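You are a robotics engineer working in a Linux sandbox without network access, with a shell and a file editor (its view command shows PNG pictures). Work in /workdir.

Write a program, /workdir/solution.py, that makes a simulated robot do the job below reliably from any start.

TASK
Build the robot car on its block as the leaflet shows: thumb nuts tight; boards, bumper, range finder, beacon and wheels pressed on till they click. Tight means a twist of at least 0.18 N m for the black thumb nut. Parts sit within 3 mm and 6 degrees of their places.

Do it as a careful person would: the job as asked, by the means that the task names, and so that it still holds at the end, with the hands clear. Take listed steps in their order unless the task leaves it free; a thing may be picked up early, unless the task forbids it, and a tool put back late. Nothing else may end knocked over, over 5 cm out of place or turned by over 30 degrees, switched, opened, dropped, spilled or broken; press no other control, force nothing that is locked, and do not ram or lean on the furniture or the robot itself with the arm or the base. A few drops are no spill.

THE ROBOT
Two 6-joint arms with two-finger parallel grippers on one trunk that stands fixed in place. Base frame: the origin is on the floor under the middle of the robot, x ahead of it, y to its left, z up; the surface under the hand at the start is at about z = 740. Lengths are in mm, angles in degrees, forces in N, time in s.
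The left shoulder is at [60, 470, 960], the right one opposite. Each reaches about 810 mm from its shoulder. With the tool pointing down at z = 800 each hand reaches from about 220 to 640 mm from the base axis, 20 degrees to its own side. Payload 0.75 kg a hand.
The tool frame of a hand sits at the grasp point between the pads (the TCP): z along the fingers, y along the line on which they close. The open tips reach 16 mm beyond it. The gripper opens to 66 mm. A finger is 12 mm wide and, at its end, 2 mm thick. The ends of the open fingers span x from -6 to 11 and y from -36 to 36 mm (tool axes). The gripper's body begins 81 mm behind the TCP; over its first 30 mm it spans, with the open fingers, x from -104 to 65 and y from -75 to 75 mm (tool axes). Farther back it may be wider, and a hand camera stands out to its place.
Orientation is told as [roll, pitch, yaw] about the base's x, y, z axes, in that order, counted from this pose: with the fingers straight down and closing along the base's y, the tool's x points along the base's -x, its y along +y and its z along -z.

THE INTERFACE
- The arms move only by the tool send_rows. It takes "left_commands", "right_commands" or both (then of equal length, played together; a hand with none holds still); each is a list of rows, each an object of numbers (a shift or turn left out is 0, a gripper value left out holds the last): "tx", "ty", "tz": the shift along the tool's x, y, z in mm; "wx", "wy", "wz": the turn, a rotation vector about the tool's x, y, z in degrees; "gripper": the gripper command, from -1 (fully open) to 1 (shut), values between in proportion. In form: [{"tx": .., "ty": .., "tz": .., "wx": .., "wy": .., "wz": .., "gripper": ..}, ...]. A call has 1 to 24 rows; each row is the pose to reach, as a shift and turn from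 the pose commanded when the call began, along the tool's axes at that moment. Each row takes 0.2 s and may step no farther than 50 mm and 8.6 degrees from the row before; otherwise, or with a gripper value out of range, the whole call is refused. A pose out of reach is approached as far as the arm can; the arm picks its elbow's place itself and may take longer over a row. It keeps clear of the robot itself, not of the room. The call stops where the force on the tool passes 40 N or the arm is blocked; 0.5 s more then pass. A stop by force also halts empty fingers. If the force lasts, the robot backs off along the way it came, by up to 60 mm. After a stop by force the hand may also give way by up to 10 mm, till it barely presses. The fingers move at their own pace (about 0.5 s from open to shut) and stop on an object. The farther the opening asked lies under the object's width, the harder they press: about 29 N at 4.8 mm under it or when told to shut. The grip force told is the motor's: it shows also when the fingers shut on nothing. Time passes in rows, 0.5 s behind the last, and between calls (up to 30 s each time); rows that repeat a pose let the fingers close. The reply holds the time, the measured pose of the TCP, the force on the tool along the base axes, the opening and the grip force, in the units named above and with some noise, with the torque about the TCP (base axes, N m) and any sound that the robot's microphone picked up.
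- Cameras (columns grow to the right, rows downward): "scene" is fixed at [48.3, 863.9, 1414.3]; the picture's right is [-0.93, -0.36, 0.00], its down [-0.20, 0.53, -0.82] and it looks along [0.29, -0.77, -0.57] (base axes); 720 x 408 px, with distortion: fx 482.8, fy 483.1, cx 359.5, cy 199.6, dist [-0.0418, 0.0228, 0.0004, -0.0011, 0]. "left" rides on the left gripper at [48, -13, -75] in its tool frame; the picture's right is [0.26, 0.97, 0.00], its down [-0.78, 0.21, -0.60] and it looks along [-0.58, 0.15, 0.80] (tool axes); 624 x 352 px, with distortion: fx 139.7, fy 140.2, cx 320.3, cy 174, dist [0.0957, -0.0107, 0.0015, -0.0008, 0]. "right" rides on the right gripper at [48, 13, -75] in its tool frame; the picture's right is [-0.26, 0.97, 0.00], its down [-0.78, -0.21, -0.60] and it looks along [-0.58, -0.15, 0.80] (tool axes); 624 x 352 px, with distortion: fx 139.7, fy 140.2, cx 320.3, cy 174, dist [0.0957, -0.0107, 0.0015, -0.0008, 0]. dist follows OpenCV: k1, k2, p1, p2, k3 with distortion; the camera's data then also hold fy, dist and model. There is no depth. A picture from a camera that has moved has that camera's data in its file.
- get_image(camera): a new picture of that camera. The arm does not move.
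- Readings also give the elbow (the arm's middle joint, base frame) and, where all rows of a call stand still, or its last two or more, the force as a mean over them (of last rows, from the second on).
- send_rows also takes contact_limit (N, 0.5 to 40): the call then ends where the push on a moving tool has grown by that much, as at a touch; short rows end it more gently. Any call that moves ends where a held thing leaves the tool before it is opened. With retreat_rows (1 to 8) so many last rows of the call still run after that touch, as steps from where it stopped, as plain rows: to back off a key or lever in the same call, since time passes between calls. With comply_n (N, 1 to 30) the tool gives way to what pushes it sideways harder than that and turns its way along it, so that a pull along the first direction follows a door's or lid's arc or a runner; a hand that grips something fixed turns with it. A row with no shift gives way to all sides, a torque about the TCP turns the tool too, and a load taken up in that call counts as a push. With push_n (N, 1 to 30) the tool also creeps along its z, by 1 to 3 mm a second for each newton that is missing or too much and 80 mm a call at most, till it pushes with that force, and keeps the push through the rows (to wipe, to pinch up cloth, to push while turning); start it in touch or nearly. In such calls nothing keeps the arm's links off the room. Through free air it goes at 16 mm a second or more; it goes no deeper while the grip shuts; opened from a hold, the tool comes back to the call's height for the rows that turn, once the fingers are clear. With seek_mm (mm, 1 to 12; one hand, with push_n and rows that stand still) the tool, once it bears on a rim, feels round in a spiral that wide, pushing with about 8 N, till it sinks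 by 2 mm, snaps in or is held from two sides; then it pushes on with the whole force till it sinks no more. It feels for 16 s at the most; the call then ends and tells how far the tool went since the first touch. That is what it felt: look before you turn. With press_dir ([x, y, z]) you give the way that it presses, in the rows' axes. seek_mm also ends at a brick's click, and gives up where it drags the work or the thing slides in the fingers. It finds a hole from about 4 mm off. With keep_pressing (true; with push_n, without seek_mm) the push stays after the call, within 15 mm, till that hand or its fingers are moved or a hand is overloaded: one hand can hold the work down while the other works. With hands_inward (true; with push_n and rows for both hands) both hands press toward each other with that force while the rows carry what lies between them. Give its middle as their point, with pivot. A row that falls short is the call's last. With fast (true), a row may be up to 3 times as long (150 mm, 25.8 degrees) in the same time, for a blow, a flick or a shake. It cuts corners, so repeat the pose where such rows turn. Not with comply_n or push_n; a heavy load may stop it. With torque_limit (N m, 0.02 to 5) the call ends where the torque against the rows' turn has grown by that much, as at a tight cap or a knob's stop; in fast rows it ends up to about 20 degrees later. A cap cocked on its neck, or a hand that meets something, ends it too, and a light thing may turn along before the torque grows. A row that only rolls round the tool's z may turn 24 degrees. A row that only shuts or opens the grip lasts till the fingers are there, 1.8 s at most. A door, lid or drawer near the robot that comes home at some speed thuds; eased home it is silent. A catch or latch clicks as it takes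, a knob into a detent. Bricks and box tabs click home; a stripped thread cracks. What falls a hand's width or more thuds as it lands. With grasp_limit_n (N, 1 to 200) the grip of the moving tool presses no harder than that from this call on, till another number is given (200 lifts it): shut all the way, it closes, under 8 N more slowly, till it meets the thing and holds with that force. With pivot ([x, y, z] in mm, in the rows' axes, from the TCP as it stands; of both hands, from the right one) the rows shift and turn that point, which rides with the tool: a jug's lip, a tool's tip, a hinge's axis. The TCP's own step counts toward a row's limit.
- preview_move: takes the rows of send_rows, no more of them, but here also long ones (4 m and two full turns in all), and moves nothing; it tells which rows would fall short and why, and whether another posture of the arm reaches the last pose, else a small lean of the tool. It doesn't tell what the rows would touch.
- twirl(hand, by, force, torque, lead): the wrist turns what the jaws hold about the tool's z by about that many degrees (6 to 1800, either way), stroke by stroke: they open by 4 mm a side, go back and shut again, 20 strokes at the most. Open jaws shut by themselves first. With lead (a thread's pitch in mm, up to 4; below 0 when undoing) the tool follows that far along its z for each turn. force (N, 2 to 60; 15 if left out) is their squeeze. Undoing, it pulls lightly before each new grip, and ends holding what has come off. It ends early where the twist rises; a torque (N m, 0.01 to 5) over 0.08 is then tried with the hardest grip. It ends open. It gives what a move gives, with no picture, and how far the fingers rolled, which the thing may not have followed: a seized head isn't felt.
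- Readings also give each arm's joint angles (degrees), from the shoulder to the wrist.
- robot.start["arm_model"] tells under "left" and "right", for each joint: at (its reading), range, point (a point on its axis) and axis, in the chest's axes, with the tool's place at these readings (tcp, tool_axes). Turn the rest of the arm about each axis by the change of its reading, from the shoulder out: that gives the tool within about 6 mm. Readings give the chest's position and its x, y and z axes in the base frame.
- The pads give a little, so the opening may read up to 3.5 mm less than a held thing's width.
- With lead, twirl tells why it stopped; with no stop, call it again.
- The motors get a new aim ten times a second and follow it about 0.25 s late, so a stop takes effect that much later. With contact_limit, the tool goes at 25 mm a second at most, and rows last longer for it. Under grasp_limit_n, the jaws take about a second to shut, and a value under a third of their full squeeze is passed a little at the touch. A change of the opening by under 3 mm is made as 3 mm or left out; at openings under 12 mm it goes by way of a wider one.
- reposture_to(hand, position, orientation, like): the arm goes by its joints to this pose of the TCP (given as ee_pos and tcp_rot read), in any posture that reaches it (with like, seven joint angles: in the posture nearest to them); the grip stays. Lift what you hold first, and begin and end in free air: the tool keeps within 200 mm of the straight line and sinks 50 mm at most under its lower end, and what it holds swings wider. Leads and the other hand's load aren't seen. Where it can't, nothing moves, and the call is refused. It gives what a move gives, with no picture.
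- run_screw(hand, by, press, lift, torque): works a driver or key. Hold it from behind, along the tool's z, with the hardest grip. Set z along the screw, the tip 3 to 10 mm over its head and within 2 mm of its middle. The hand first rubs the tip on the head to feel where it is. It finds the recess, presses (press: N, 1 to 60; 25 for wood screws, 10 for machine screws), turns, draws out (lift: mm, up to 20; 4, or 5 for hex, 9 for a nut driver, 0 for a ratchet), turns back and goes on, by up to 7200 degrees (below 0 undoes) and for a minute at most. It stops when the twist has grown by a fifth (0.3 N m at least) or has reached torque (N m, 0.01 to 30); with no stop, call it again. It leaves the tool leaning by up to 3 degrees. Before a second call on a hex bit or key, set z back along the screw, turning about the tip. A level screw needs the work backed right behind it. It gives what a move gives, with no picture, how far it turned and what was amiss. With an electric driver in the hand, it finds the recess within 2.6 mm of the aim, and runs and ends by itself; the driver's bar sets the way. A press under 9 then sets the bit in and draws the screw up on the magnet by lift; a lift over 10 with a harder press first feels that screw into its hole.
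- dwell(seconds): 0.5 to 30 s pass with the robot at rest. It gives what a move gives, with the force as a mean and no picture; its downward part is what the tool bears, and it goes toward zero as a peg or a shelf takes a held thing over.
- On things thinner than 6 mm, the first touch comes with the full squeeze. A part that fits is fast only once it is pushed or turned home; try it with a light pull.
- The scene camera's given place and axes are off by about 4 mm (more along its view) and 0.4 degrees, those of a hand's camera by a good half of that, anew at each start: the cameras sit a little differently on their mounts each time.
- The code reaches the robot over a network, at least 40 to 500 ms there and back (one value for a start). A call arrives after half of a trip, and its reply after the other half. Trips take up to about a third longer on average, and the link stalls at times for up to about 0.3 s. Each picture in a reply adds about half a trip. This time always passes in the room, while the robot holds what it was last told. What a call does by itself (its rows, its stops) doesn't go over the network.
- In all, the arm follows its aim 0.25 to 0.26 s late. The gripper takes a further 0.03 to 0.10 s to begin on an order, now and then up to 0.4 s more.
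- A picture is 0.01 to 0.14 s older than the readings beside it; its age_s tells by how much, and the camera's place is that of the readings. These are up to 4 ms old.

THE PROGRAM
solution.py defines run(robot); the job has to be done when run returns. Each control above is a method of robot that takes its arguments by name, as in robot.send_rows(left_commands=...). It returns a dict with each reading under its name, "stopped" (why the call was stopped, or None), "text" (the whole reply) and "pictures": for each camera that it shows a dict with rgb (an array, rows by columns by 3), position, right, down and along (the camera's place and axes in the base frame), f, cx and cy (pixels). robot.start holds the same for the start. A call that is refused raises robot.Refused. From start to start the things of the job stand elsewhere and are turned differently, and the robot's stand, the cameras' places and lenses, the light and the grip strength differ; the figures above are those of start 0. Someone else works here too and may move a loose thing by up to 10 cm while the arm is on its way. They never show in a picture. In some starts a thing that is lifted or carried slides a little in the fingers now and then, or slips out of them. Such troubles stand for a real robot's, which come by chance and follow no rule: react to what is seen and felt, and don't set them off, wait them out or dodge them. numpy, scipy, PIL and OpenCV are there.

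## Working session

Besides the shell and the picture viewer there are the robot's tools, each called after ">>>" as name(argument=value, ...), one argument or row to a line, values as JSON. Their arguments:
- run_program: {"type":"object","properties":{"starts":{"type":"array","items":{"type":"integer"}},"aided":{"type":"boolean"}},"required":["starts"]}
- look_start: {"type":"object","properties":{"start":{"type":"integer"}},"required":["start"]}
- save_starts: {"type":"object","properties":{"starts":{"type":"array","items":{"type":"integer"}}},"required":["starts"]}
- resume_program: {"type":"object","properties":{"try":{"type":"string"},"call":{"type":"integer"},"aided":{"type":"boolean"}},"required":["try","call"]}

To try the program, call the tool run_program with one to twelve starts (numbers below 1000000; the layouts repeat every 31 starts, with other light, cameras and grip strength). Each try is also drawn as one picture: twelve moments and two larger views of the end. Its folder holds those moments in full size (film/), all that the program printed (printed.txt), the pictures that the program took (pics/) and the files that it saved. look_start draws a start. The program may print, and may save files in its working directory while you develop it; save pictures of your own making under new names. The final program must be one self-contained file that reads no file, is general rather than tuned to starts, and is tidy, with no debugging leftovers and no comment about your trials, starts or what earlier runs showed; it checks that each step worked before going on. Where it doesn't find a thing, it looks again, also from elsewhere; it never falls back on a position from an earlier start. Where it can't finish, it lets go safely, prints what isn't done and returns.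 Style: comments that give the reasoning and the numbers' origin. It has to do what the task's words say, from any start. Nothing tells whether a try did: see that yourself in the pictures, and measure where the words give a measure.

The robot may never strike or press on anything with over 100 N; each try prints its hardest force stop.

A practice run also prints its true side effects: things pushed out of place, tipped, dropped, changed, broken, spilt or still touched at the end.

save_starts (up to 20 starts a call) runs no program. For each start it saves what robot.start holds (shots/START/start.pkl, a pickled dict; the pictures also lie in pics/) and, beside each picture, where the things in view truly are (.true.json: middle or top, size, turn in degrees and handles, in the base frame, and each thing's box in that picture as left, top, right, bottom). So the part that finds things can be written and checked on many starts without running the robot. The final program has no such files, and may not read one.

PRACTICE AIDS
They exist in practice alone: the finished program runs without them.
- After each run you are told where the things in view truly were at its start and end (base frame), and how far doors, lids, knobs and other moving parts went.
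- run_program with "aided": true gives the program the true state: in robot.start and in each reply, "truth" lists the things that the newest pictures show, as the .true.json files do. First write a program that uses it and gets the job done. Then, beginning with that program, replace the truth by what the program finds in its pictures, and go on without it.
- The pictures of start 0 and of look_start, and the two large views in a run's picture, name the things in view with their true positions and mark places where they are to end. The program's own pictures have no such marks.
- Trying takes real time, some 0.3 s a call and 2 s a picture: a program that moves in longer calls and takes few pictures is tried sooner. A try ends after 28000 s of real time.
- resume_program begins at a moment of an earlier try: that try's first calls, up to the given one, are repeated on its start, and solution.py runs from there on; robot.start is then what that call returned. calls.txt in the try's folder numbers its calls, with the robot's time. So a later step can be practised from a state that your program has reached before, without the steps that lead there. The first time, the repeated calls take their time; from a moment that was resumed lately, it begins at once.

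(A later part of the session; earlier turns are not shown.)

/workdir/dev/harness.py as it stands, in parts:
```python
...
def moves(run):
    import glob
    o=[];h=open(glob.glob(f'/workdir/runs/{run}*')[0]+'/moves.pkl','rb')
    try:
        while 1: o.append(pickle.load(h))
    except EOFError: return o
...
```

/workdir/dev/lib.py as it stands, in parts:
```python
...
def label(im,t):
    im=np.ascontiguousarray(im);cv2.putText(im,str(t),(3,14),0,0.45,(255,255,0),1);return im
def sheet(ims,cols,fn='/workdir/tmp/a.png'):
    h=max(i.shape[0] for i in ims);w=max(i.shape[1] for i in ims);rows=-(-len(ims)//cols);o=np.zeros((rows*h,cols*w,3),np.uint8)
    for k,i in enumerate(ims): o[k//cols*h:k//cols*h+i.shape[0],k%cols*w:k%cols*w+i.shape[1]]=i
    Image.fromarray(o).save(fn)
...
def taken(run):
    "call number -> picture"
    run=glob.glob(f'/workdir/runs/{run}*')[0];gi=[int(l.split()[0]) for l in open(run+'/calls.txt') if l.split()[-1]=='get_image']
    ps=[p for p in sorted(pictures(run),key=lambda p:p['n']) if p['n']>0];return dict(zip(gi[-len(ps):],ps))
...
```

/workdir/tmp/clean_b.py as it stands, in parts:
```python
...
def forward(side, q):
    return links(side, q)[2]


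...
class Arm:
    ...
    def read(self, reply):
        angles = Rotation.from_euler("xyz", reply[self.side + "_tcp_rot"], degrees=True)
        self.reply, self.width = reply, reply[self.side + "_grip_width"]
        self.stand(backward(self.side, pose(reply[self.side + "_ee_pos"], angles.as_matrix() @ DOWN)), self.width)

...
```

View /workdir/runs/069_start65/film.png

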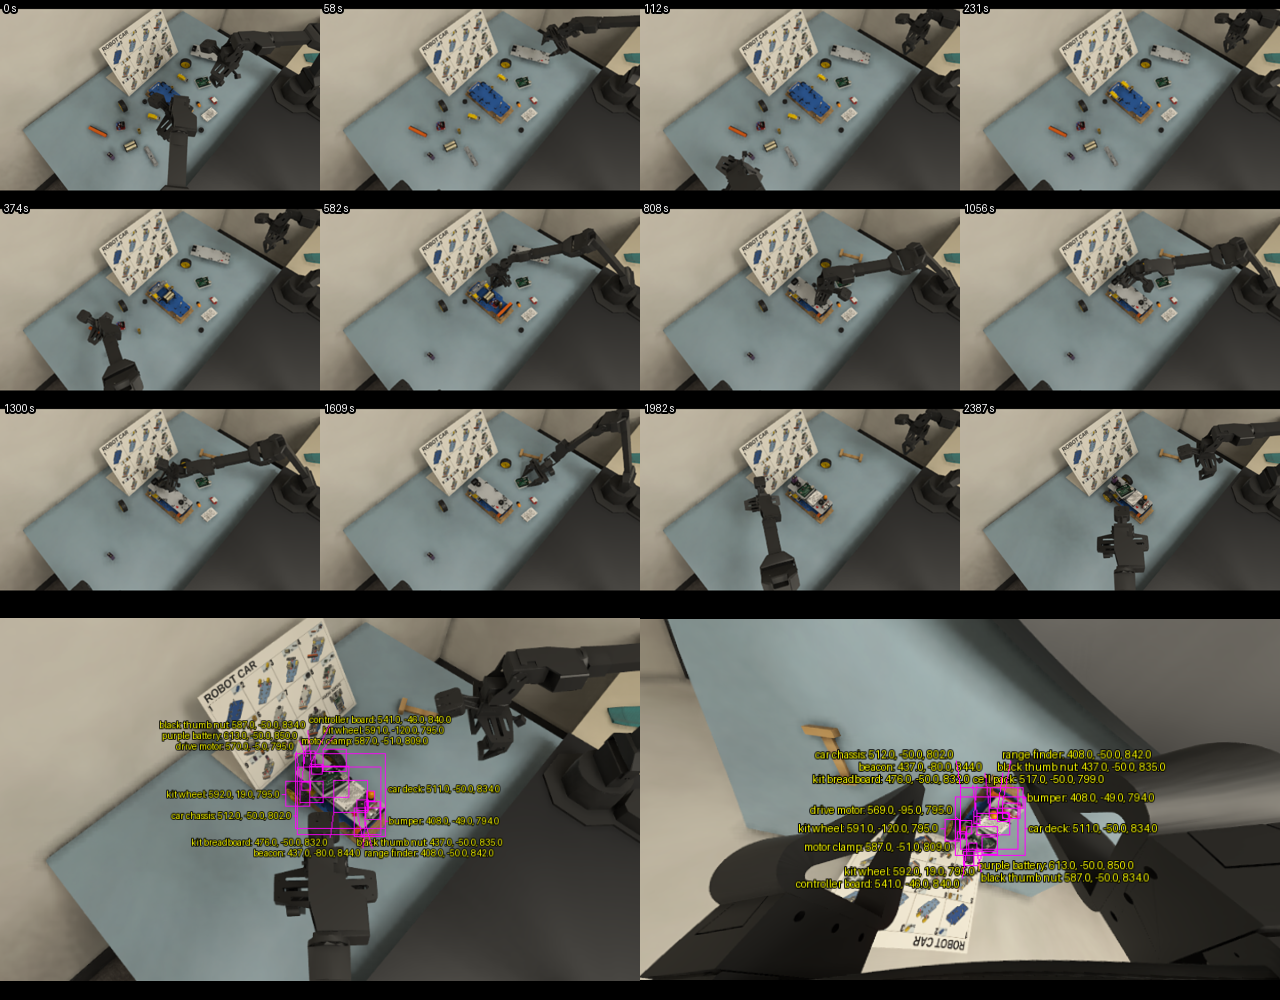

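```bash
cd /workdir && sed -n 80,140p dev/lib.py; sed -n 796,828p runs/069_start65/calls.txt | cut -c1-200; ls runs/069_start65 | grep -v -E "^(ov|st|cp)" ; grep -n "force" runs/069_start65/notes.txt | head
```

```text
    return sorted(glob.glob(f'/workdir/runs/{pat}*/drop*.pkl'),key=lambda f:(f.split('/')[-2],int(f.split('drop')[-1][:-4])))
def dropped(f):
    D=pickle.load(open(f,'rb'));b=Builder(START);far=[evid(b,S) for S in D['far']];close=[evid(b,S) for S in D['close']]
    return b,b.part(D['part']),far,close,D
def glanced(run,first,count):
    "Builder and the evidence of so many glances from call first on"
    ns=sorted(n for n in (int(f.split('gl')[-1][:-4]) for f in glob.glob(f'/workdir/runs/{run}*/gl*.pkl')) if n>=first)[:count]
    b=Builder(START);return b,[evid(b,pickle.load(open(glob.glob(f'/workdir/runs/{run}*/gl{n}.pkl')[0],'rb'))) for n in ns],ns
def taken(run):
    "call number -> picture"
    run=glob.glob(f'/workdir/runs/{run}*')[0];gi=[int(l.split()[0]) for l in open(run+'/calls.txt') if l.split()[-1]=='get_image']
    ps=[p for p in sorted(pictures(run),key=lambda p:p['n']) if p['n']>0];return dict(zip(gi[-len(ps):],ps))
def replay(b,ps):
    o=[]
    for p in ps:
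        a=[x for x in b.arms if x.side==p['side']][0];see(a,p);v=a.view(p);b.sight_car(a,v,(5,3));o.append(Evidence(v,b.known(),a.fingers))
    return o
def searches(run):
    "(last debug picture, the one after the search) for each trouble that led to a search"
    o=[];last=None;wait=False
    for l in open(glob.glob(f'/workdir/runs/{run}*')[0]+'/notes.txt'):
        if m:=re.match(r'  #(\d+)',l): last=int(m[1])
        if l.startswith('TROUBLE'): wait=True
        if l.startswith('lies') and wait and last: o.append((last,l.split('True')[0].split('False')[0][5:].strip()));wait=False
    return sorted(set(o))
796 1946.1 s send_rows
797 1947.6 s send_rows
798 1949.9 s send_rows
799 1950.3 s get_image
800 1956.0 s send_rows
801 1962.0 s send_rows
802 1963.3 s send_rows
803 1963.7 s get_image
804 1970.0 s send_rows
805 1972.9 s send_rows
806 1973.3 s get_image
807 1981.5 s send_rows
808 1983.4 s send_rows
809 1983.8 s get_image
810 1986.5 s send_rows
811 1986.9 s get_image
812 1988.5 s send_rows
813 1990.6 s send_rows
814 1991.9 s send_rows
815 1993.2 s send_rows
816 1995.1 s send_rows
817 1995.5 s get_image
818 1998.7 s send_rows
819 1999.1 s get_image
820 2001.7 s send_rows
821 2002.1 s get_image
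822 2006.0 s send_rows
823 2009.1 s send_rows
824 2011.3 s send_rows
825 2013.0 s send_rows
826 2014.1 s reposture_to
827 2014.5 s get_image
828 2016.4 s send_rows
calls.txt
film
film.png
log.txt
moves.pkl
notes.txt
pics
printed.txt
solution.py
110:press 29 0 stopped in row 3 (left hand): the force on the tool passed i [7.4, -10.0, 0.1]
```

```bash
cd /workdir && cat dev/harness.py; cat src/i_move.py
```

```text
import pickle,time,os,sys
np.set_printoptions(suppress=True,linewidth=220,precision=2)
class Proxy:
    "counts and logs calls"
    def __init__(s,robot,n=0,verbose=False):
        s.robot,s.n,s.start,s.Refused,s.verbose,s.log=robot,n,robot.start,robot.Refused,verbose,open('log.txt','w')
    def __getattr__(s,name):
        def call(**kw):
            r=getattr(s.robot,name)(**kw);s.n+=1
            a={k:(len(v) if k.endswith('commands') else v) for k,v in kw.items()}
            print('####',s.n,name,a,'\n',r.get('text'),file=s.log,flush=True)
            return r
        return call
def _cls(n): return globals()[n]
def _new(n): c=globals()[n];return c.__new__(c)
class _Named:
    pass
class Saver(pickle.Pickler):
    def persistent_id(s,o):
        if isinstance(o,Proxy): return 'robot'
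        if (isinstance(o,type) or callable(o)) and globals().get(getattr(o,'__name__',''),None) is o and getattr(o,'__module__',None)==_cls.__module__: return 'g:'+o.__name__
class Loader(pickle.Unpickler):
    robot=None
    def persistent_load(s,p): return Loader.robot if p=='robot' else globals()[p[2:]]
def dump(o,f):
    with open(f,'wb') as h: Saver(h).dump(o)
def overlay(v,nodes,window=None,s=2,gamma=.75):
    window=window or (0,0,WIDTH,HEIGHT);l,t,r,b=window
    col,near,num,_=draw(v,nodes,window,s)
    im=cv2.resize(v.image[t:b,l:r],None,fx=s,fy=s,interpolation=cv2.INTER_CUBIC).clip(0,255);im=(255*(im/255)**gamma).astype(np.uint8)
    g=col.sum(2);e=np.zeros(g.shape,bool);e[:,1:]|=np.abs(np.diff(g,axis=1))>14;e[1:]|=np.abs(np.diff(g,axis=0))>14
    im[e]=(0.5*im[e]+0.5*np.array([255,40,255])).astype(np.uint8);return im
def note(*a):
    print(*[f'{x:.2f}' if isinstance(x,(float,np.floating)) else x for x in a],flush=True,file=NOTES)
NOTES=open('notes.txt','a') if 'runs' in os.getcwd() else sys.stdout
SHOW=[0]
def debug(b,arm,view,nodes,part,agreement,before,was):
    n=getattr(arm.robot,'n',0);f=lambda v:'['+' '.join(f'{x:.1f}' for x in v)+']'
    ref=max((x for x in agreement if x is not part),key=lambda x:agreement[x][1])
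    note(f'  #{n} see {agreement[part][0]:.2f}/{agreement[part][1]} {ref.name[:5]} {agreement[ref][0]:.2f} tool',f(step_of(inverse(before)@arm.tool.T)),'part',f(step_of(pose(-part.middle)@inverse(was)@part.T@pose(part.middle))))
    pickle.dump(dict(state(b),side=arm.side,part=part.name,image=view.image.astype(np.float16),extra=None),open(f'st{n}.pkl','wb'))
    l,t,r,bb=view.window([part],45)
    if r-l>8 and bb-t>8: cv2.imwrite(f'ov{n:04d}.jpg',overlay(view,nodes,(l,t,r,bb),3 if r-l<170 else 2)[...,::-1])
def state(b):
    nodes=[b.table,b.chassis,b.block,b.studs,b.leaflet,b.stand]+b.parts;nm=lambda n:None if n is None else n.name if n.name!='tool' else [a.side for a in b.arms if a.tool is n][0]
    plain=lambda o:{k:v for k,v in vars(o).items() if k in('T','found','fitted','votes','error','covariance','lag','lag_covariance','q','aim','width','balance','blur','told_mount','reply','clicked')}
    S=dict(nodes={n.name:(plain(n),nm(n.parent)) for n in nodes},fixed=[n.name for n in b.fixed],unseen=[(n.name,n.T,[s.corners for s in n.solids]) for n in b.unseen[1:]],arms=[(plain(a),a.camera.T,nm(a.held)) for a in b.arms])
    for a in S['arms']: a[0]['reply']={k:v for k,v in a[0]['reply'].items() if k not in('pictures',)}
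    return S
def restore(b,S):
    nodes={n.name:n for n in [b.table,b.chassis,b.block,b.studs,b.leaflet,b.stand]+b.parts};nodes.update({a.side:a.tool for a in b.arms});nodes[None]=None
    for k,(d,p) in S['nodes'].items(): d.pop('raised',0);vars(nodes[k]).update(d);nodes[k].parent=nodes[p]
    b.fixed=[nodes[k] for k in S['fixed']];b.unseen+=[Node(n,T,[Solid(c,DARK) for c in cs]) for n,T,cs in S['unseen']]
    for a,(d,C,h) in zip(b.arms,S['arms']): vars(a).update({k:v for k,v in d.items() if not k.startswith('lag') or d['lag'].ndim==1});a.camera.T=C;a.held=nodes[h];a.held and setattr(a.held,'grip',a.held.grips[0]);q=a.q;a.q=None;a.stand(q,a.width)
def checkpoint(b,what='',extra=None):
    n=b.arms[0].robot.n;S=state(b);S['extra']=extra;pickle.dump(S,open(f'cp{n}.pkl','wb'));note('== checkpoint',n,what)
def resumed(robot,run,n):
    import glob
    S=pickle.load(open(glob.glob(f'/workdir/runs/{run}*/cp{n}.pkl')[0],'rb'))
    robot=Proxy(robot,n);robot.start=pickle.load(open('/workdir/shots/0/start.pkl','rb'));b=Builder(robot);restore(b,S);b.extra=S['extra'];return b
def truth_of(b,name):
    r=max((a.reply for a in b.arms),key=lambda r:r.get('time',0));t=r.get('truth') or []
    return [(x['centre'],x['yaw'],x.get('tilt')) for x in (t['things'] if isinstance(t,dict) else t) if name in x['name']]
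_send=Arm.send
def send(a,aims,width=None,**kw):
    q0,a0=a.q.copy(),a.aim.copy();r=_send(a,aims,width,**kw)
    if 'runs' in os.getcwd():
        with open('moves.pkl','ab') as h: pickle.dump(dict(n=a.robot.n,side=a.side,q0=q0,a0=a0,aims=np.array(aims),q=a.q.copy(),lag=a.lag.copy(),F=a.reply[a.side+'_contact_force'],M=a.reply[a.side+'_wrist_torque'],t=a.reply['time'],held=a.held and a.held.name,stopped=r),h)
    return r
Arm.send=send
def moves(run):
    import glob
    o=[];h=open(glob.glob(f'/workdir/runs/{run}*')[0]+'/moves.pkl','rb')
    try:
        while 1: o.append(pickle.load(h))
    except EOFError: return o
def extra_text(r): return [l for l in r['text'].split('\n') if not l.startswith(('left_','right_','chest','time','left joints','right joints'))]


# ----------------------------------------------------------------------------------------------
# Handling: taking a part up, carrying it and letting it go.
# ----------------------------------------------------------------------------------------------

ROOM = 20.0             # mm kept from everything on a long move; the joints trail by up to half of it
ARC_STEPS = 25          # poses at which that is checked
# So much elbow with the shoulder takes a low hand straight up; the other takes it up and away from the robot.
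RAISES = np.array([[0, -1, 0.5, 0, 0, 0], [0, -0.6, -0.7, 0, 0, 0]])
MOVED = 125.0           # mm round its place in which a part is looked for first: it may be moved by 100
# Six-steps in the tool's axes: how a part sits off in the jaws as a rule (it can pivot about y), and how
# it may have slid along the pads or been wrenched round.
IN_GRIP = np.array([0.7, 0.4, 0.5, 0.5, 2, 0.7])
SLIDES = grid(evenly(9, 1.5), [0], evenly(9, 1.5) + 3, [0], evenly(15, 3), [0])
WRENCHES = grid([0], [0], evenly(1.5, 1.5), evenly(9, 1.5), evenly(3, 3), evenly(9, 1.5))
# Six-steps in the room's axes: the play that guides and studs leave a part, and how it may have come to
# lie on a rim.
IN_SEAT, ON_LIP = (0.7, 0.7, 0.3, 0.2, 0.2, 2), (6, 6, 3, 3, 3, 5)
SHIFTS = grid(evenly(6, 1.5), evenly(6, 1.5), evenly(7.5, 1.5) + 1.5, [0], [0], [0])
TILTS = grid([0], [0], evenly(3, 1.5), evenly(12, 4), evenly(12, 4), evenly(15, 3))
SHOWS, SURE = 0.55, 0.85      # worth and agreement together: 0.6 to 1.5 for the part itself, up to 0.7 for another


def spokes(wheel, e):
    """Above 0 if a picture speaks for spokes on a wheel's +y side. On their side a ring round the hub is light
    and dark five times: that makes up over half of its changes, and under a fifth on the other side."""
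    side = np.sign(apply(inverse(wheel.T), e.view.camera.T[:3, 3])[1])
    ring = apply(wheel.T, np.insert(circle((0, 0), 15, 40), 1, 11 * side, axis=1))
    index, shows = e.pixels(apply(inverse(e.view.camera.T), ring))
    power = np.abs(np.fft.rfft(e.view.image.sum(2).take(index))) ** 2
    return side * shows.all() * (power[5] / (power[2:12].sum() + 1) - 0.35)


def attitudes(part, sieve, lead):
    """How a part may lie that has about this outline: poses to fit from, their spreads, and a little
    extra for the likelier ones, which are on a face."""
    alike = sorted((sieve.near(apply(lead @ G, part.middle), [(lead @ G)[:3, :3]]) for G in part.overturns()),
                   key=lambda variant: -variant[0])
    lying = [sieve.near(apply(lead, part.middle), [turn(Z * yaw) @ R for yaw in range(0, 360, 15)]) for R in part.rests]
    found = [(T, (4, 4, 4, 8, 8, 8), 0.0) for _, T in alike[:4] + lying[:2]]
    for _, part.T in alike[:8] + lying:
        (R, tilt), centre = part.nearest_rest(), part.centre()
        T, on_table = shifted(part.resting(R), centre * (1, 1, 0)), part.raised() < 8
        if tilt < 35:
            found.append((T, ON_TABLE, 0.05) if on_table else
                         (shifted(T, centre - apply(T, part.middle)), (4, 4, 4, 3, 3, 8), 0.02))
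    return found


def arcs(arm, goal, up):
    """Paths on which the joints turn evenly, raised at one end or both, with their heights; the lowest first."""
    t, paths = np.linspace(0, 1, ARC_STEPS), []
    start = arm.joints(arm.true_pose(arm.q))       # the same place, if need be with the elbow less straight
    direct = np.linspace(start, arm.joints(goal), ARC_STEPS)
    heights, raised = (np.array([forward(arm.side, q)[2, 3] for q in direct + up * by]) for by in (0, 10))
    for first, last in itertools.product((0, 3, 6, 9, 12, 16, 21, 27, 35), repeat=2):
        waits = np.minimum((first / 25, last / 25), 0.25)
        share = np.interp(t, (waits[0], 1 - waits[1]), (0, 1))
        lift = np.interp(t, (0, 0.3, 0.7, 1), (0, first, last, 0))
        rise = np.interp(share, t, heights) + lift / 10 * np.interp(share, t, raised - heights)
        path = start + np.outer(share, direct[-1] - start) + np.outer(lift, up)
        paths.append((0.8 * rise.max() + 0.2 * rise.mean(), np.clip(path, *LIMITS)))
    return sorted(paths, key=lambda p: p[0])


def clearly_better(agreement, than):
    return agreement > 1.3 * than + 0.05


class Handler(Bench):
    """Moves the hands and the parts among what is known, and finds again what is lost."""

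    def obstacles(self, but=None):
        return [node for node in self.known() + self.unseen if node is not but]

    def use(self, arm):
        """Make room for this arm."""
        for other in self.arms:
            if other is not arm and norm(other.tool.T[:3, 3] - station(other.side, *PARKED)[:3, 3]) > 60:
                self.travel(other, station(other.side, *PARKED))

    def travel(self, arm, goal, width=None):
        """Go to a pose by a low arc that keeps clear."""
        points, obstacles = hand_points(max(arm.width, width or 0))[0][::2], self.obstacles(arm.held)
        if arm.held:
            points = np.vstack([points, apply(arm.held.T, np.vstack([arm.held.corners, arm.held.skin[0]]))])

        def room(q):
            among_things = clearance(obstacles, apply(arm.true_pose(q), points), 0.0, ROOM)
            return min(among_things, arm.over_platform(q, points) + 8)

        def lack(q):
            """The share of the room that is missing; near the ends little more is wanted than they have."""
            wanted = min([ROOM] + [has - 2 + 0.15 * norm(arm.true_pose(q)[:3, 3] - place) for place, has in ends])
            return (wanted - room(q)) / (max(wanted, 0) + 4)

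        ends = [(T[:3, 3], room(arm.joints(T))) for T in (arm.tool.T, goal)]
        best, order = (np.inf, None), list(range(ARC_STEPS))
        for up in RAISES:
            for height, path in arcs(arm, goal, up):
                cost = height / 1200            # a tenth of the room is worth 120 mm of height
                for k in order:
                    if (cost := max(cost, height / 1200 + lack(path[k]))) >= best[0]:
                        order.sort(key=lambda other: abs(other - k))      # the next arc may well fail there too
                        break
                best = min(best, (cost, path), key=lambda b: b[0])
            if (missing := max(map(lack, best[1]))) < 0.15:
                break
        note("travel", arm.side, missing, room(max(best[1], key=lack)), up[2], arm.tool.T[:3, 3].round(), goal[:3, 3].round()) if missing > 0.15 or up[2] < 0 else None
        if missing > 0.85:                      # that is all of ROOM
            raise Failed(f"the {arm.side} arm has no clear way")
        self.check(arm, arm.follow(best[1], width=width))

    def check(self, arm, stopped):
        if arm.held and arm.width < 5:
            raise Failed(f"the {arm.held.name} fell out of the jaws")
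        if stopped:
            raise Failed(f"the {arm.side} arm was stopped ({stopped})")

    def go(self, arm, goal, pace=0.4, free=True):
        self.check(arm, arm.follow(arm.line(goal), pace, free=free))

    # Looking.

    def scene(self, arm, part):
        return self.with_last(part) + arm.fingers

    def sight_both(self, arm, part, view, reaches=(6, 3)):
        """Fit the tool and this part to a picture. Returns how well the part agrees, and the car."""
        wanted = [node for node in self.car() + [self.studs] if node is not part] + [part]
        before, was = arm.tool.T, part.T  # dev
        agreement = arm.sight(view, self.scene(arm, part), [part], wanted, reaches)
        debug(self, arm, view, self.scene(arm, part), part, agreement, before, was)
        return agreement[part][0], self.pooled(agreement)

    def inspect(self, arm, part, reaches=(6, 3), view=None):
        return self.sight_both(arm, part, view or arm.view(), reaches)[0]

    def jostle(self, part, views, nodes):
        """Fit a part that may lie askew on something, near where it is taken to be."""
        for view, steps in itertools.product(views[:1], (SHIFTS, TILTS)):
            snap(view, nodes, [part], part, steps @ adjoint(inverse(part.world()) @ pose(part.centre())).T, 20)
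        part.expect((2, 2, 2, 4, 4, 4), pose(part.centre()))
        return fit(views, nodes, [part], [part], (6, 4, 3))[part][0]

    def around(self, place, radius, pitch=4):
        cells = lattice((-radius, radius), (-radius, radius), pitch)
        return cells[np.linalg.norm(cells, axis=1) <= radius] + (*place[:2], 0)

    def still_there(self, arm, part, view):
        """Whether no other place near by suits the part clearly better than the one remembered."""
        evidence = [Evidence(view, self.with_last(part)[:-1], arm.fingers)]
        remembered, places = part.T, self.around(part.centre(), MOVED) + Z * part.raised()
        stayed = self.fit_on_table(part, remembered, evidence, (12, 6, 3))
        there = part.T
        _, T = self.guess(part, evidence, places, remembered[:3, :3])
        moved, part.T = (0, there) if T is None else self.judge(part, T, evidence)
        shift, angle = part.off(there)
        note("there?", part.name, stayed, "else", moved, shift, angle)
        part.T = there
        return stayed > AGREES / 2 and (moved < max(AGREES, 1.25 * stayed) or (shift < 4 and angle < 10))

    def glances(self, stops):
        """Where a hand is stopped on its way, its picture is still worth having."""
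        evidence = []
        for arm, T in stops:
            with contextlib.suppress(Failed):
                self.use(arm)
                self.travel(arm, T, FULLY_OPEN)
            evidence.append(self.glance(arm))
        return evidence

    def round_about(self, place, away, spins):
        """Views of a place from several sides, by the nearer arm as far as it can."""
        return [(arm, T) for arm in sorted(self.arms, key=lambda a: norm(SHOULDERS[a.side] - place))
                for T in self.viewpoints(arm, place, away, spins, beside=60)][:len(spins)]

    def close_looks(self, part, place):
        return self.glances(self.round_about(place, 20 + part.radius, (-135, -45, 45, 135)))

    def leads(self, part, evidence, spots):
        """Poses over these spots of the table, on it or on something, where something unknown shows."""
        spots = spots[(spots[:, 0] > TABLE_AREA[0][0])]
        cells = np.vstack([spots + Z * (TABLE_TOP + z) for z in range(6, 140, 6)])
        cells = cells[oddness(evidence, cells) > 0.6]
        room = np.min([distance(node.solids, apply(inverse(node.world()), cells))
                       for node in self.known() if node is not self.leaflet], 0)
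        cells = cells[(room > 2) & (room < part.radius)]
        return Sieve(evidence, part).leads(cells) if len(cells) else []

    def follow_chassis(self, evidence):
        """The chassis lies loose between lips of its block that are 3 mm high. A part that jams, or jaws
        that slip round a tight nut, may draw it out."""
        was, fits = self.chassis.T, []
        views = sorted((e.view for e in evidence), key=lambda view: norm(view.camera.T[:3, 3] - was[:3, 3]))[:3]
        for self.chassis.T, spread, reaches in ((self.block.T, IN_SEAT, (5, 3)), (self.block.T, ON_LIP, (12, 8, 5, 3)),
                                                (was, ON_LIP, (20, 14, 10, 6, 3))):
            self.chassis.expect(spread)
            fits.append((self.pooled(fit(views, self.known(), [self.chassis], self.car(), reaches)), self.chassis.T))
        agreement, T = max(fits, key=lambda f: f[0])
        out = np.abs(apply(T, self.studs.corners) - apply(self.block.T, self.studs.corners)).max() > 2
        self.chassis.T = was if agreement < AGREES else T if out else self.block.T
        note("chassis?", np.array([f[0] for f in fits]), step_of(inverse(self.block.T) @ T), "OUT" * (self.chassis.T is not self.block.T))

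    def audit(self, evidence):
        """Count as lost the loose parts that don't show where they were: what falls may knock another
        part away, and come to lie in its place."""
        for part in [part for part in self.parts if part.found and not part.fitted]:
            remembered, points = part.T, apply(part.T, part.skin[0])
            views = [e.view for e in evidence if e.pixels(apply(inverse(e.view.camera.T), points))[1].mean() > 0.15]
            views.sort(key=lambda view: norm(view.camera.T[:3, 3] - part.centre()))
            odd = oddness(evidence, points)
            if odd.sum() > 0.3 * np.count_nonzero(odd):
                part.expect(ON_TABLE, pose(part.centre()))
                agreement, count = fit(views[:3], self.with_last(part), [part], [part], (5, 3))[part]
                part.T, part.found = remembered, agreement > AGREES or count < 30
                note("STRAYED", part.name, agreement, count) if not part.found else None
        for e in evidence:
            e.explain(self.known())

    def look_for(self, part):
        """Look round the place where a part was last, then over the whole table, and closely at
        what may be the part."""
        part.attach(None)
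        part.found, part.votes, tried = False, 0.0, []
        place = part.centre() * (1, 1, 0) + Z * (TABLE_TOP + 20)
        for stops, spots in ((self.round_about(place, 170, (-120, 0, 120)), self.around(place, 1.5 * MOVED, 6)),
                             ([(arm, station(arm.side, *s)) for arm in self.arms for s in SURVEY],
                              lattice(*TABLE_AREA, 6) + Y * self.chassis.T[1, 3])):
            evidence = self.glances(stops)
            self.follow_chassis(evidence)
            self.audit(evidence)
            most, best = len(tried) + 3, (0, None, None)
            for T in self.leads(part, evidence, spots):
                lead = apply(T, part.middle)
                if best[0] < SURE and len(tried) < most and all(norm(lead - other) > 30 for other in tried):
                    tried.append(lead)
                    best = max(best, self.examine(part, lead), key=lambda b: b[0])
            if best[0] > 0:
                part.T, part.found = part.levelled(best[1]), True
                self.tell_ends(part, best[2], self.with_last(part))
                note("lies", part.name, part.found, best[0], part.centre().round(), part.T[2, :3].round(2), part.raised())
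                return
        raise Failed(f"the {part.name} can't be found")

    def round_up(self, parts):
        """Look for those of these parts that are missing: they would be obstacles that aren't known."""
        for part in parts:
            if not part.found:
                with contextlib.suppress(Failed):
                    self.look_for(part)

    def examine(self, part, place):
        """Look at a place from four sides. Returns how well the part suits what is there (0 if it doesn't,
        or another lost part does clearly better), its pose and the views."""
        close = self.close_looks(part, place)
        score, T = self.suits(part, close, place)
        rivals = (self.suits(other, close, place)[0] for other in self.parts if not other.found and other is not part)
        if score and any(rival > score + 0.15 for rival in rivals):
            note("RIVAL", part.name, score)
            score = 0
        return score, T, [e.view for e in close]

    def suits(self, part, close, place):
        """The best score and pose of a part at a place. Turned over, it may look much the same; then
        it is rather taken to have its old side up."""
        views, sieve, last, best = [e.view for e in close], Sieve(close, part), part.T, (0, None)
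        for lead in self.leads(part, close, self.around(place, 25))[:1]:
            for part.T, spread, likely in attitudes(part, sieve, lead):
                part.expect(spread, pose(part.centre()))
                agreement = fit(views, self.with_last(part), [part], [part], (8, 5, 3))[part][0]
                worth = sieve.worth(part.T[None, :3, :3], part.centre()[None])[0]
                gap = clearance(self.known(), apply(part.T, np.vstack([part.corners, part.skin[0]])))
                likely += part.T[2, :3] @ (0.04 * last[2, :3] + 0.01 * Z) - 0.04 * np.clip(abs(gap) - 1.5, 0, 6)
                note("examine", part.name, worth, agreement, likely, part.centre().round(), part.T[2, :3].round(1)) if worth + agreement + likely > best[0] - 0.1 else None
                if agreement > AGREES / 2 and worth + agreement > SHOWS and abs(gap) < 8:
                    best = max(best, (worth + agreement + likely, part.T), key=lambda b: b[0])
        part.T = last
        return best

    def tell_ends(self, part, views, nodes):
        """Weigh the details that tell a part from itself half turned. Returns whether it was taken rightly."""
        if part.alike is not None and part.votes < np.inf:
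            part.votes += sum(rather(view, nodes, part, part.T @ part.alike) for view in views)
            note("FLIP" if part.votes < 0 else "votes", part.votes / 1e4)
        if part.votes < 0:
            part.T, part.votes = part.T @ part.alike, -part.votes
            return False
        return True

    def face_out(self, wheel):
        """Look squarely at the sides of a wheel, and tell its pose so that its spokes will face outward."""
        def size(stop):
            """How large its +y side shows: 1 if squarely from 100 mm."""
            eye = apply(inverse(wheel.T) @ stop[1], stop[0].camera.T[:3, 3])
            return 100 * eye[1] / (eye @ eye)

        stops = sorted(((arm, T) for arm in self.arms for beside in (0, 100) for T in
                        self.viewpoints(arm, wheel.centre(), 25, range(0, 360, 30), beside=beside)), key=size)
        evidence = self.glances([stop for stop in stops[:1] + stops[-1:] if abs(size(stop)) > 0.2])
        wheel.expect(ON_TABLE, pose(wheel.centre()))
        fit([e.view for e in evidence], self.with_last(wheel), [wheel], [wheel], (5, 3))
        note("spokes", np.array([spokes(wheel, e) * wheel.out[1] for e in evidence]))
        if sum(spokes(wheel, e) for e in evidence) * wheel.out[1] < -0.1:      # as a rule it stands the right way round
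            wheel.T = wheel.T @ overturn(0)
        wheel.votes = np.inf

    def watch(self, arm, share=1.0):
        """See how the held part sits in the jaws. One picture hardly tells how far it has gone along the
        camera's view, so a slide is rather taken to go the way of its weight."""
        part, pinch = arm.held, arm.tool.T @ pose(PINCH)
        if part.grip.rough:
            return
        view, nodes, was = arm.view(), self.scene(arm, part), part.T
        play = IN_GRIP + (0, 0, 0, part.grip.slant / 3, 0, 0)
        part.expect(play, pinch)
        (still, points), moved = fit([view], nodes, [part], [part], (5, 3))[part], []
        for steps, looser in ((SLIDES, (1.5, 1, 2, 1, 3, 1)), (WRENCHES, (1, 1, 1, 4, 1, 3))):
            part.T, shifts = was, steps[:, :3] @ pinch[:3, :3].T
            odds = 1 - 0.025 * np.linalg.norm(shifts[:, :2], axis=1) - 0.005 * np.abs(shifts[:, 2])
            snap(view, nodes, [part], part, steps @ adjoint(inverse(part.world()) @ pinch).T, 28, odds)
            part.expect(play * looser, pinch)
            moved.append((fit([view], nodes, [part], [part], (8, 5, 3))[part][0], part.T))
        agreement, part.T = max(moved, key=lambda m: m[0])
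        if (agreement - still) * np.sqrt(points) <= 1.8:       # the looser fit gains up to 1.3 by chance
            part.T = was
        note("SLID", part.name, still, np.array([m[0] for m in moved]), step_of(inverse(pose(PINCH)) @ part.T @ inverse(was) @ pose(PINCH)), arm.width) if part.T is not was else None
        part.expect(play * share, pinch)
        if self.inspect(arm, part, (5, 3), view) < AGREES / 2:
            raise Failed(f"the {part.name} doesn't show where it should be in the jaws")

    # Gripping and letting go.

    def approach(self, leg):
        """Bring the hand over the part and look. Returns whether it lies the way round that was planned for."""
        arm, part = leg.arm, leg.part
        part.T = leg.start
        self.use(arm)
        self.travel(arm, backed(part.T @ leg.grip.T, STANDOFF), leg.grip.opening)
        view = arm.view()
        if not self.still_there(arm, part, view):
            raise Failed(f"the {part.name} isn't where it was")
        part.expect(ON_TABLE, pose(part.centre()))
        self.inspect(arm, part, view=view)
        return self.tell_ends(part, [view], self.scene(arm, part))

    def pick(self, arm, part, grip):
        self.go(arm, backed(part.T @ grip.T, 16))
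        part.expect((1.5, 1.5, 0.3, 0.2, 0.2, 2), pose(part.centre()))
        if self.inspect(arm, part) < AGREES / 2:
            raise Failed(f"the {part.name} isn't where it was")
        arm.settle(backed(part.T @ grip.T, 16), (1, 1, 3), PINCH, 3)
        arm.settle(part.T @ grip.T, (1.2, 1.2, 1.0), PINCH, 4)
        note("gripping", part.name, arm.miss(part.T @ grip.T, PINCH))
        if part is self.deck:                 # the tips go down on it, to get all the height of the guides
            self.go(arm, shifted(part.T @ grip.T, -Z * 3), 0.2, free=False)
        arm.grip(0)
        note("width", arm.width, grip.width)
        if not (7 if grip.rough else grip.width - 5.7) < arm.width < grip.width + 2.3:      # the pads give by 1.7
            raise Failed(f"the jaws didn't get the {part.name}")
        lift = LIFT if part.raised() < 30 else max(LIFT, part.entry + HOVER)      # off the car, clear of its stud
        # The jaws have centred it and turned it square to themselves.
        six = step_of(inverse(arm.tool.T) @ part.T @ grip.T) * (1, 0, 1, 0, 1, 0)
        part.T, part.parent, part.grip, arm.held = step(six) @ inverse(grip.shut), arm.tool, grip, part
        self.draw_out(arm, Z * lift)
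        self.watch(arm)

    def draw_out(self, arm, by, pace=0.4):
        """A hand that stays a centimetre short has the part caught on something, and mustn't carry it off."""
        goal = arm.true_pose(np.clip(arm.joints(shifted(arm.tool.T, by)), *LIMITS))
        self.go(arm, goal, pace)
        note("short by", arm.miss(goal)) if norm(arm.miss(goal)) > 3 else None
        if arm.miss(goal) @ by > 10 * norm(by):
            raise Failed(f"the {arm.held.name} is caught")

    def holding(self, arm, T):
        """The tool's pose at which the held part has the pose T."""
        return T @ inverse(arm.held.T)

    def has_room(self, arm, T):
        """Whether the hand can put the part there as it really holds it."""
        tool = self.holding(arm, T)
        room = clearance(self.obstacles(arm.held), apply(tool, hand_points(arm.width)[0]))
        note("room", room, arm.joints(tool)) if room < 0.5 or arm.slack(tool) < 0.7 else None
        return arm.slack(tool) > 0.1 and room > -1.5

    def let_go(self, arm, opening, parent=None):
        """The arm eases off first, or it would spring away and take the part along."""
        arm.relax()
        if arm.held:
            arm.held.attach(parent)
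        arm.held = None
        arm.grip(opening)
        arm.follow(arm.line(backed(arm.tool.T, STANDOFF)), 0.4)

    def set_down(self, arm, T):
        part = arm.held
        self.travel(arm, self.holding(arm, shifted(T, Z * LIFT)))
        self.watch(arm)
        self.go(arm, self.holding(arm, shifted(T, -Z * 1.5)), 0.25, free=False)
        self.let_go(arm, max(arm.width + 14, part.grip.opening))
        part.T, part.found = T, not part.grip.rough
        if part.found:
            part.expect(ON_TABLE, pose(part.centre()))
            self.inspect(arm, part, (8, 5, 3))
```

```bash
cd /workdir && cat > tmp/q1.py <<'E'
exec(open('/workdir/dev/lib.py').read())
T=taken('069_start65')
print([n for n in T if 785<n<830])
ims=[]
for n in (788,799,803,806,809,811,817,819):
    ims.append(label(cv2.resize(T[n]['rgb'],None,fx=0.9,fy=0.9),n))
sheet(ims,2)
for m in moves('069_start65'):
    if 786<m['n']<822:
        a=m['side'];print(m['n'],a,forward(a,m['q0'])[:3,3].round(),forward(a,m['q'])[:3,3].round(),'minz',min(forward(a,q)[2,3] for q in m['aims']).round(),m['F'],m['stopped'])
E
python tmp/q1.py; grep -n -i -E "sound|click|thud" runs/069_start65/log.txt | tail -14 | cut -c1-200
```

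```text
[786, 788, 799, 803, 806, 809, 811, 817, 819, 821, 827]
787 right [414. -56. 876.] [414. -57. 869.] minz 871.0 [1.8, 2.9, 4.5] None
789 right [414. -57. 869.] [414. -55. 863.] minz 859.0 [4.7, 5.8, 14.2] None
790 right [414. -55. 863.] [414. -55. 874.] minz 893.0 [2.3, 2.8, -7.8] None
791 right [414. -55. 874.] [414. -57. 868.] minz 887.0 [7.5, 11.0, -2.5] None
792 right [414. -57. 868.] [414. -56. 861.] minz 859.0 [1.4, 1.6, 11.1] None
793 right [414. -56. 861.] [414. -56. 860.] minz 849.0 [5.8, 5.4, 14.2] None
794 right [414. -56. 860.] [414. -57. 859.] minz 843.0 [-1.7, -4.8, 17.3] None
795 right [414. -57. 859.] [413. -56. 859.] minz 873.0 [9.3, 11.9, 2.4] None
796 right [413. -56. 859.] [413. -56. 859.] minz 873.0 [-1.3, -1.5, -1.9] None
797 right [413. -56. 859.] [413. -56. 859.] minz 873.0 [3.0, 4.4, 0.2] None
798 right [413. -56. 859.] [408. -55. 903.] minz 888.0 [1.0, 0.9, -6.8] None
800 right [409. -55. 903.] [ 280. -470.  996.] minz 931.0 [9.4, 0.0, 1.2] None
802 left [283. 466. 999.] [659.  61. 855.] minz 868.0 [-17.6, 12.5, 2.3] None
805 left [659.  61. 855.] [619. 238. 792.] minz 802.0 [-17.5, 6.7, 3.6] None
808 left [618. 239. 792.] [627. 149. 858.] minz 802.0 [14.3, -9.8, -3.6] None
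810 left [627. 148. 859.] [639. 143. 832.] minz 844.0 [-13.4, 8.2, 2.9] None
812 left [639. 143. 833.] [640. 142. 833.] minz 846.0 [-15.6, 8.9, 3.2] None
813 left [640. 142. 833.] [648. 141. 820.] minz 832.0 [-17.1, 10.0, 2.2] None
814 left [648. 141. 820.] [648. 141. 820.] minz 831.0 [-16.9, 10.5, 1.9] None
815 left [648. 141. 820.] [648. 141. 820.] minz 831.0 [-17.6, 10.7, 2.0] None
816 left [648. 141. 820.] [649. 142. 842.] minz 860.0 [2.9, -1.5, -7.6] None
818 left [649. 142. 843.] [566.  39. 832.] minz 846.0 [-12.3, 14.1, 2.6] None
820 left [567.  39. 833.] [570.  30. 835.] minz 846.0 [-12.6, 14.8, 2.2] None
```

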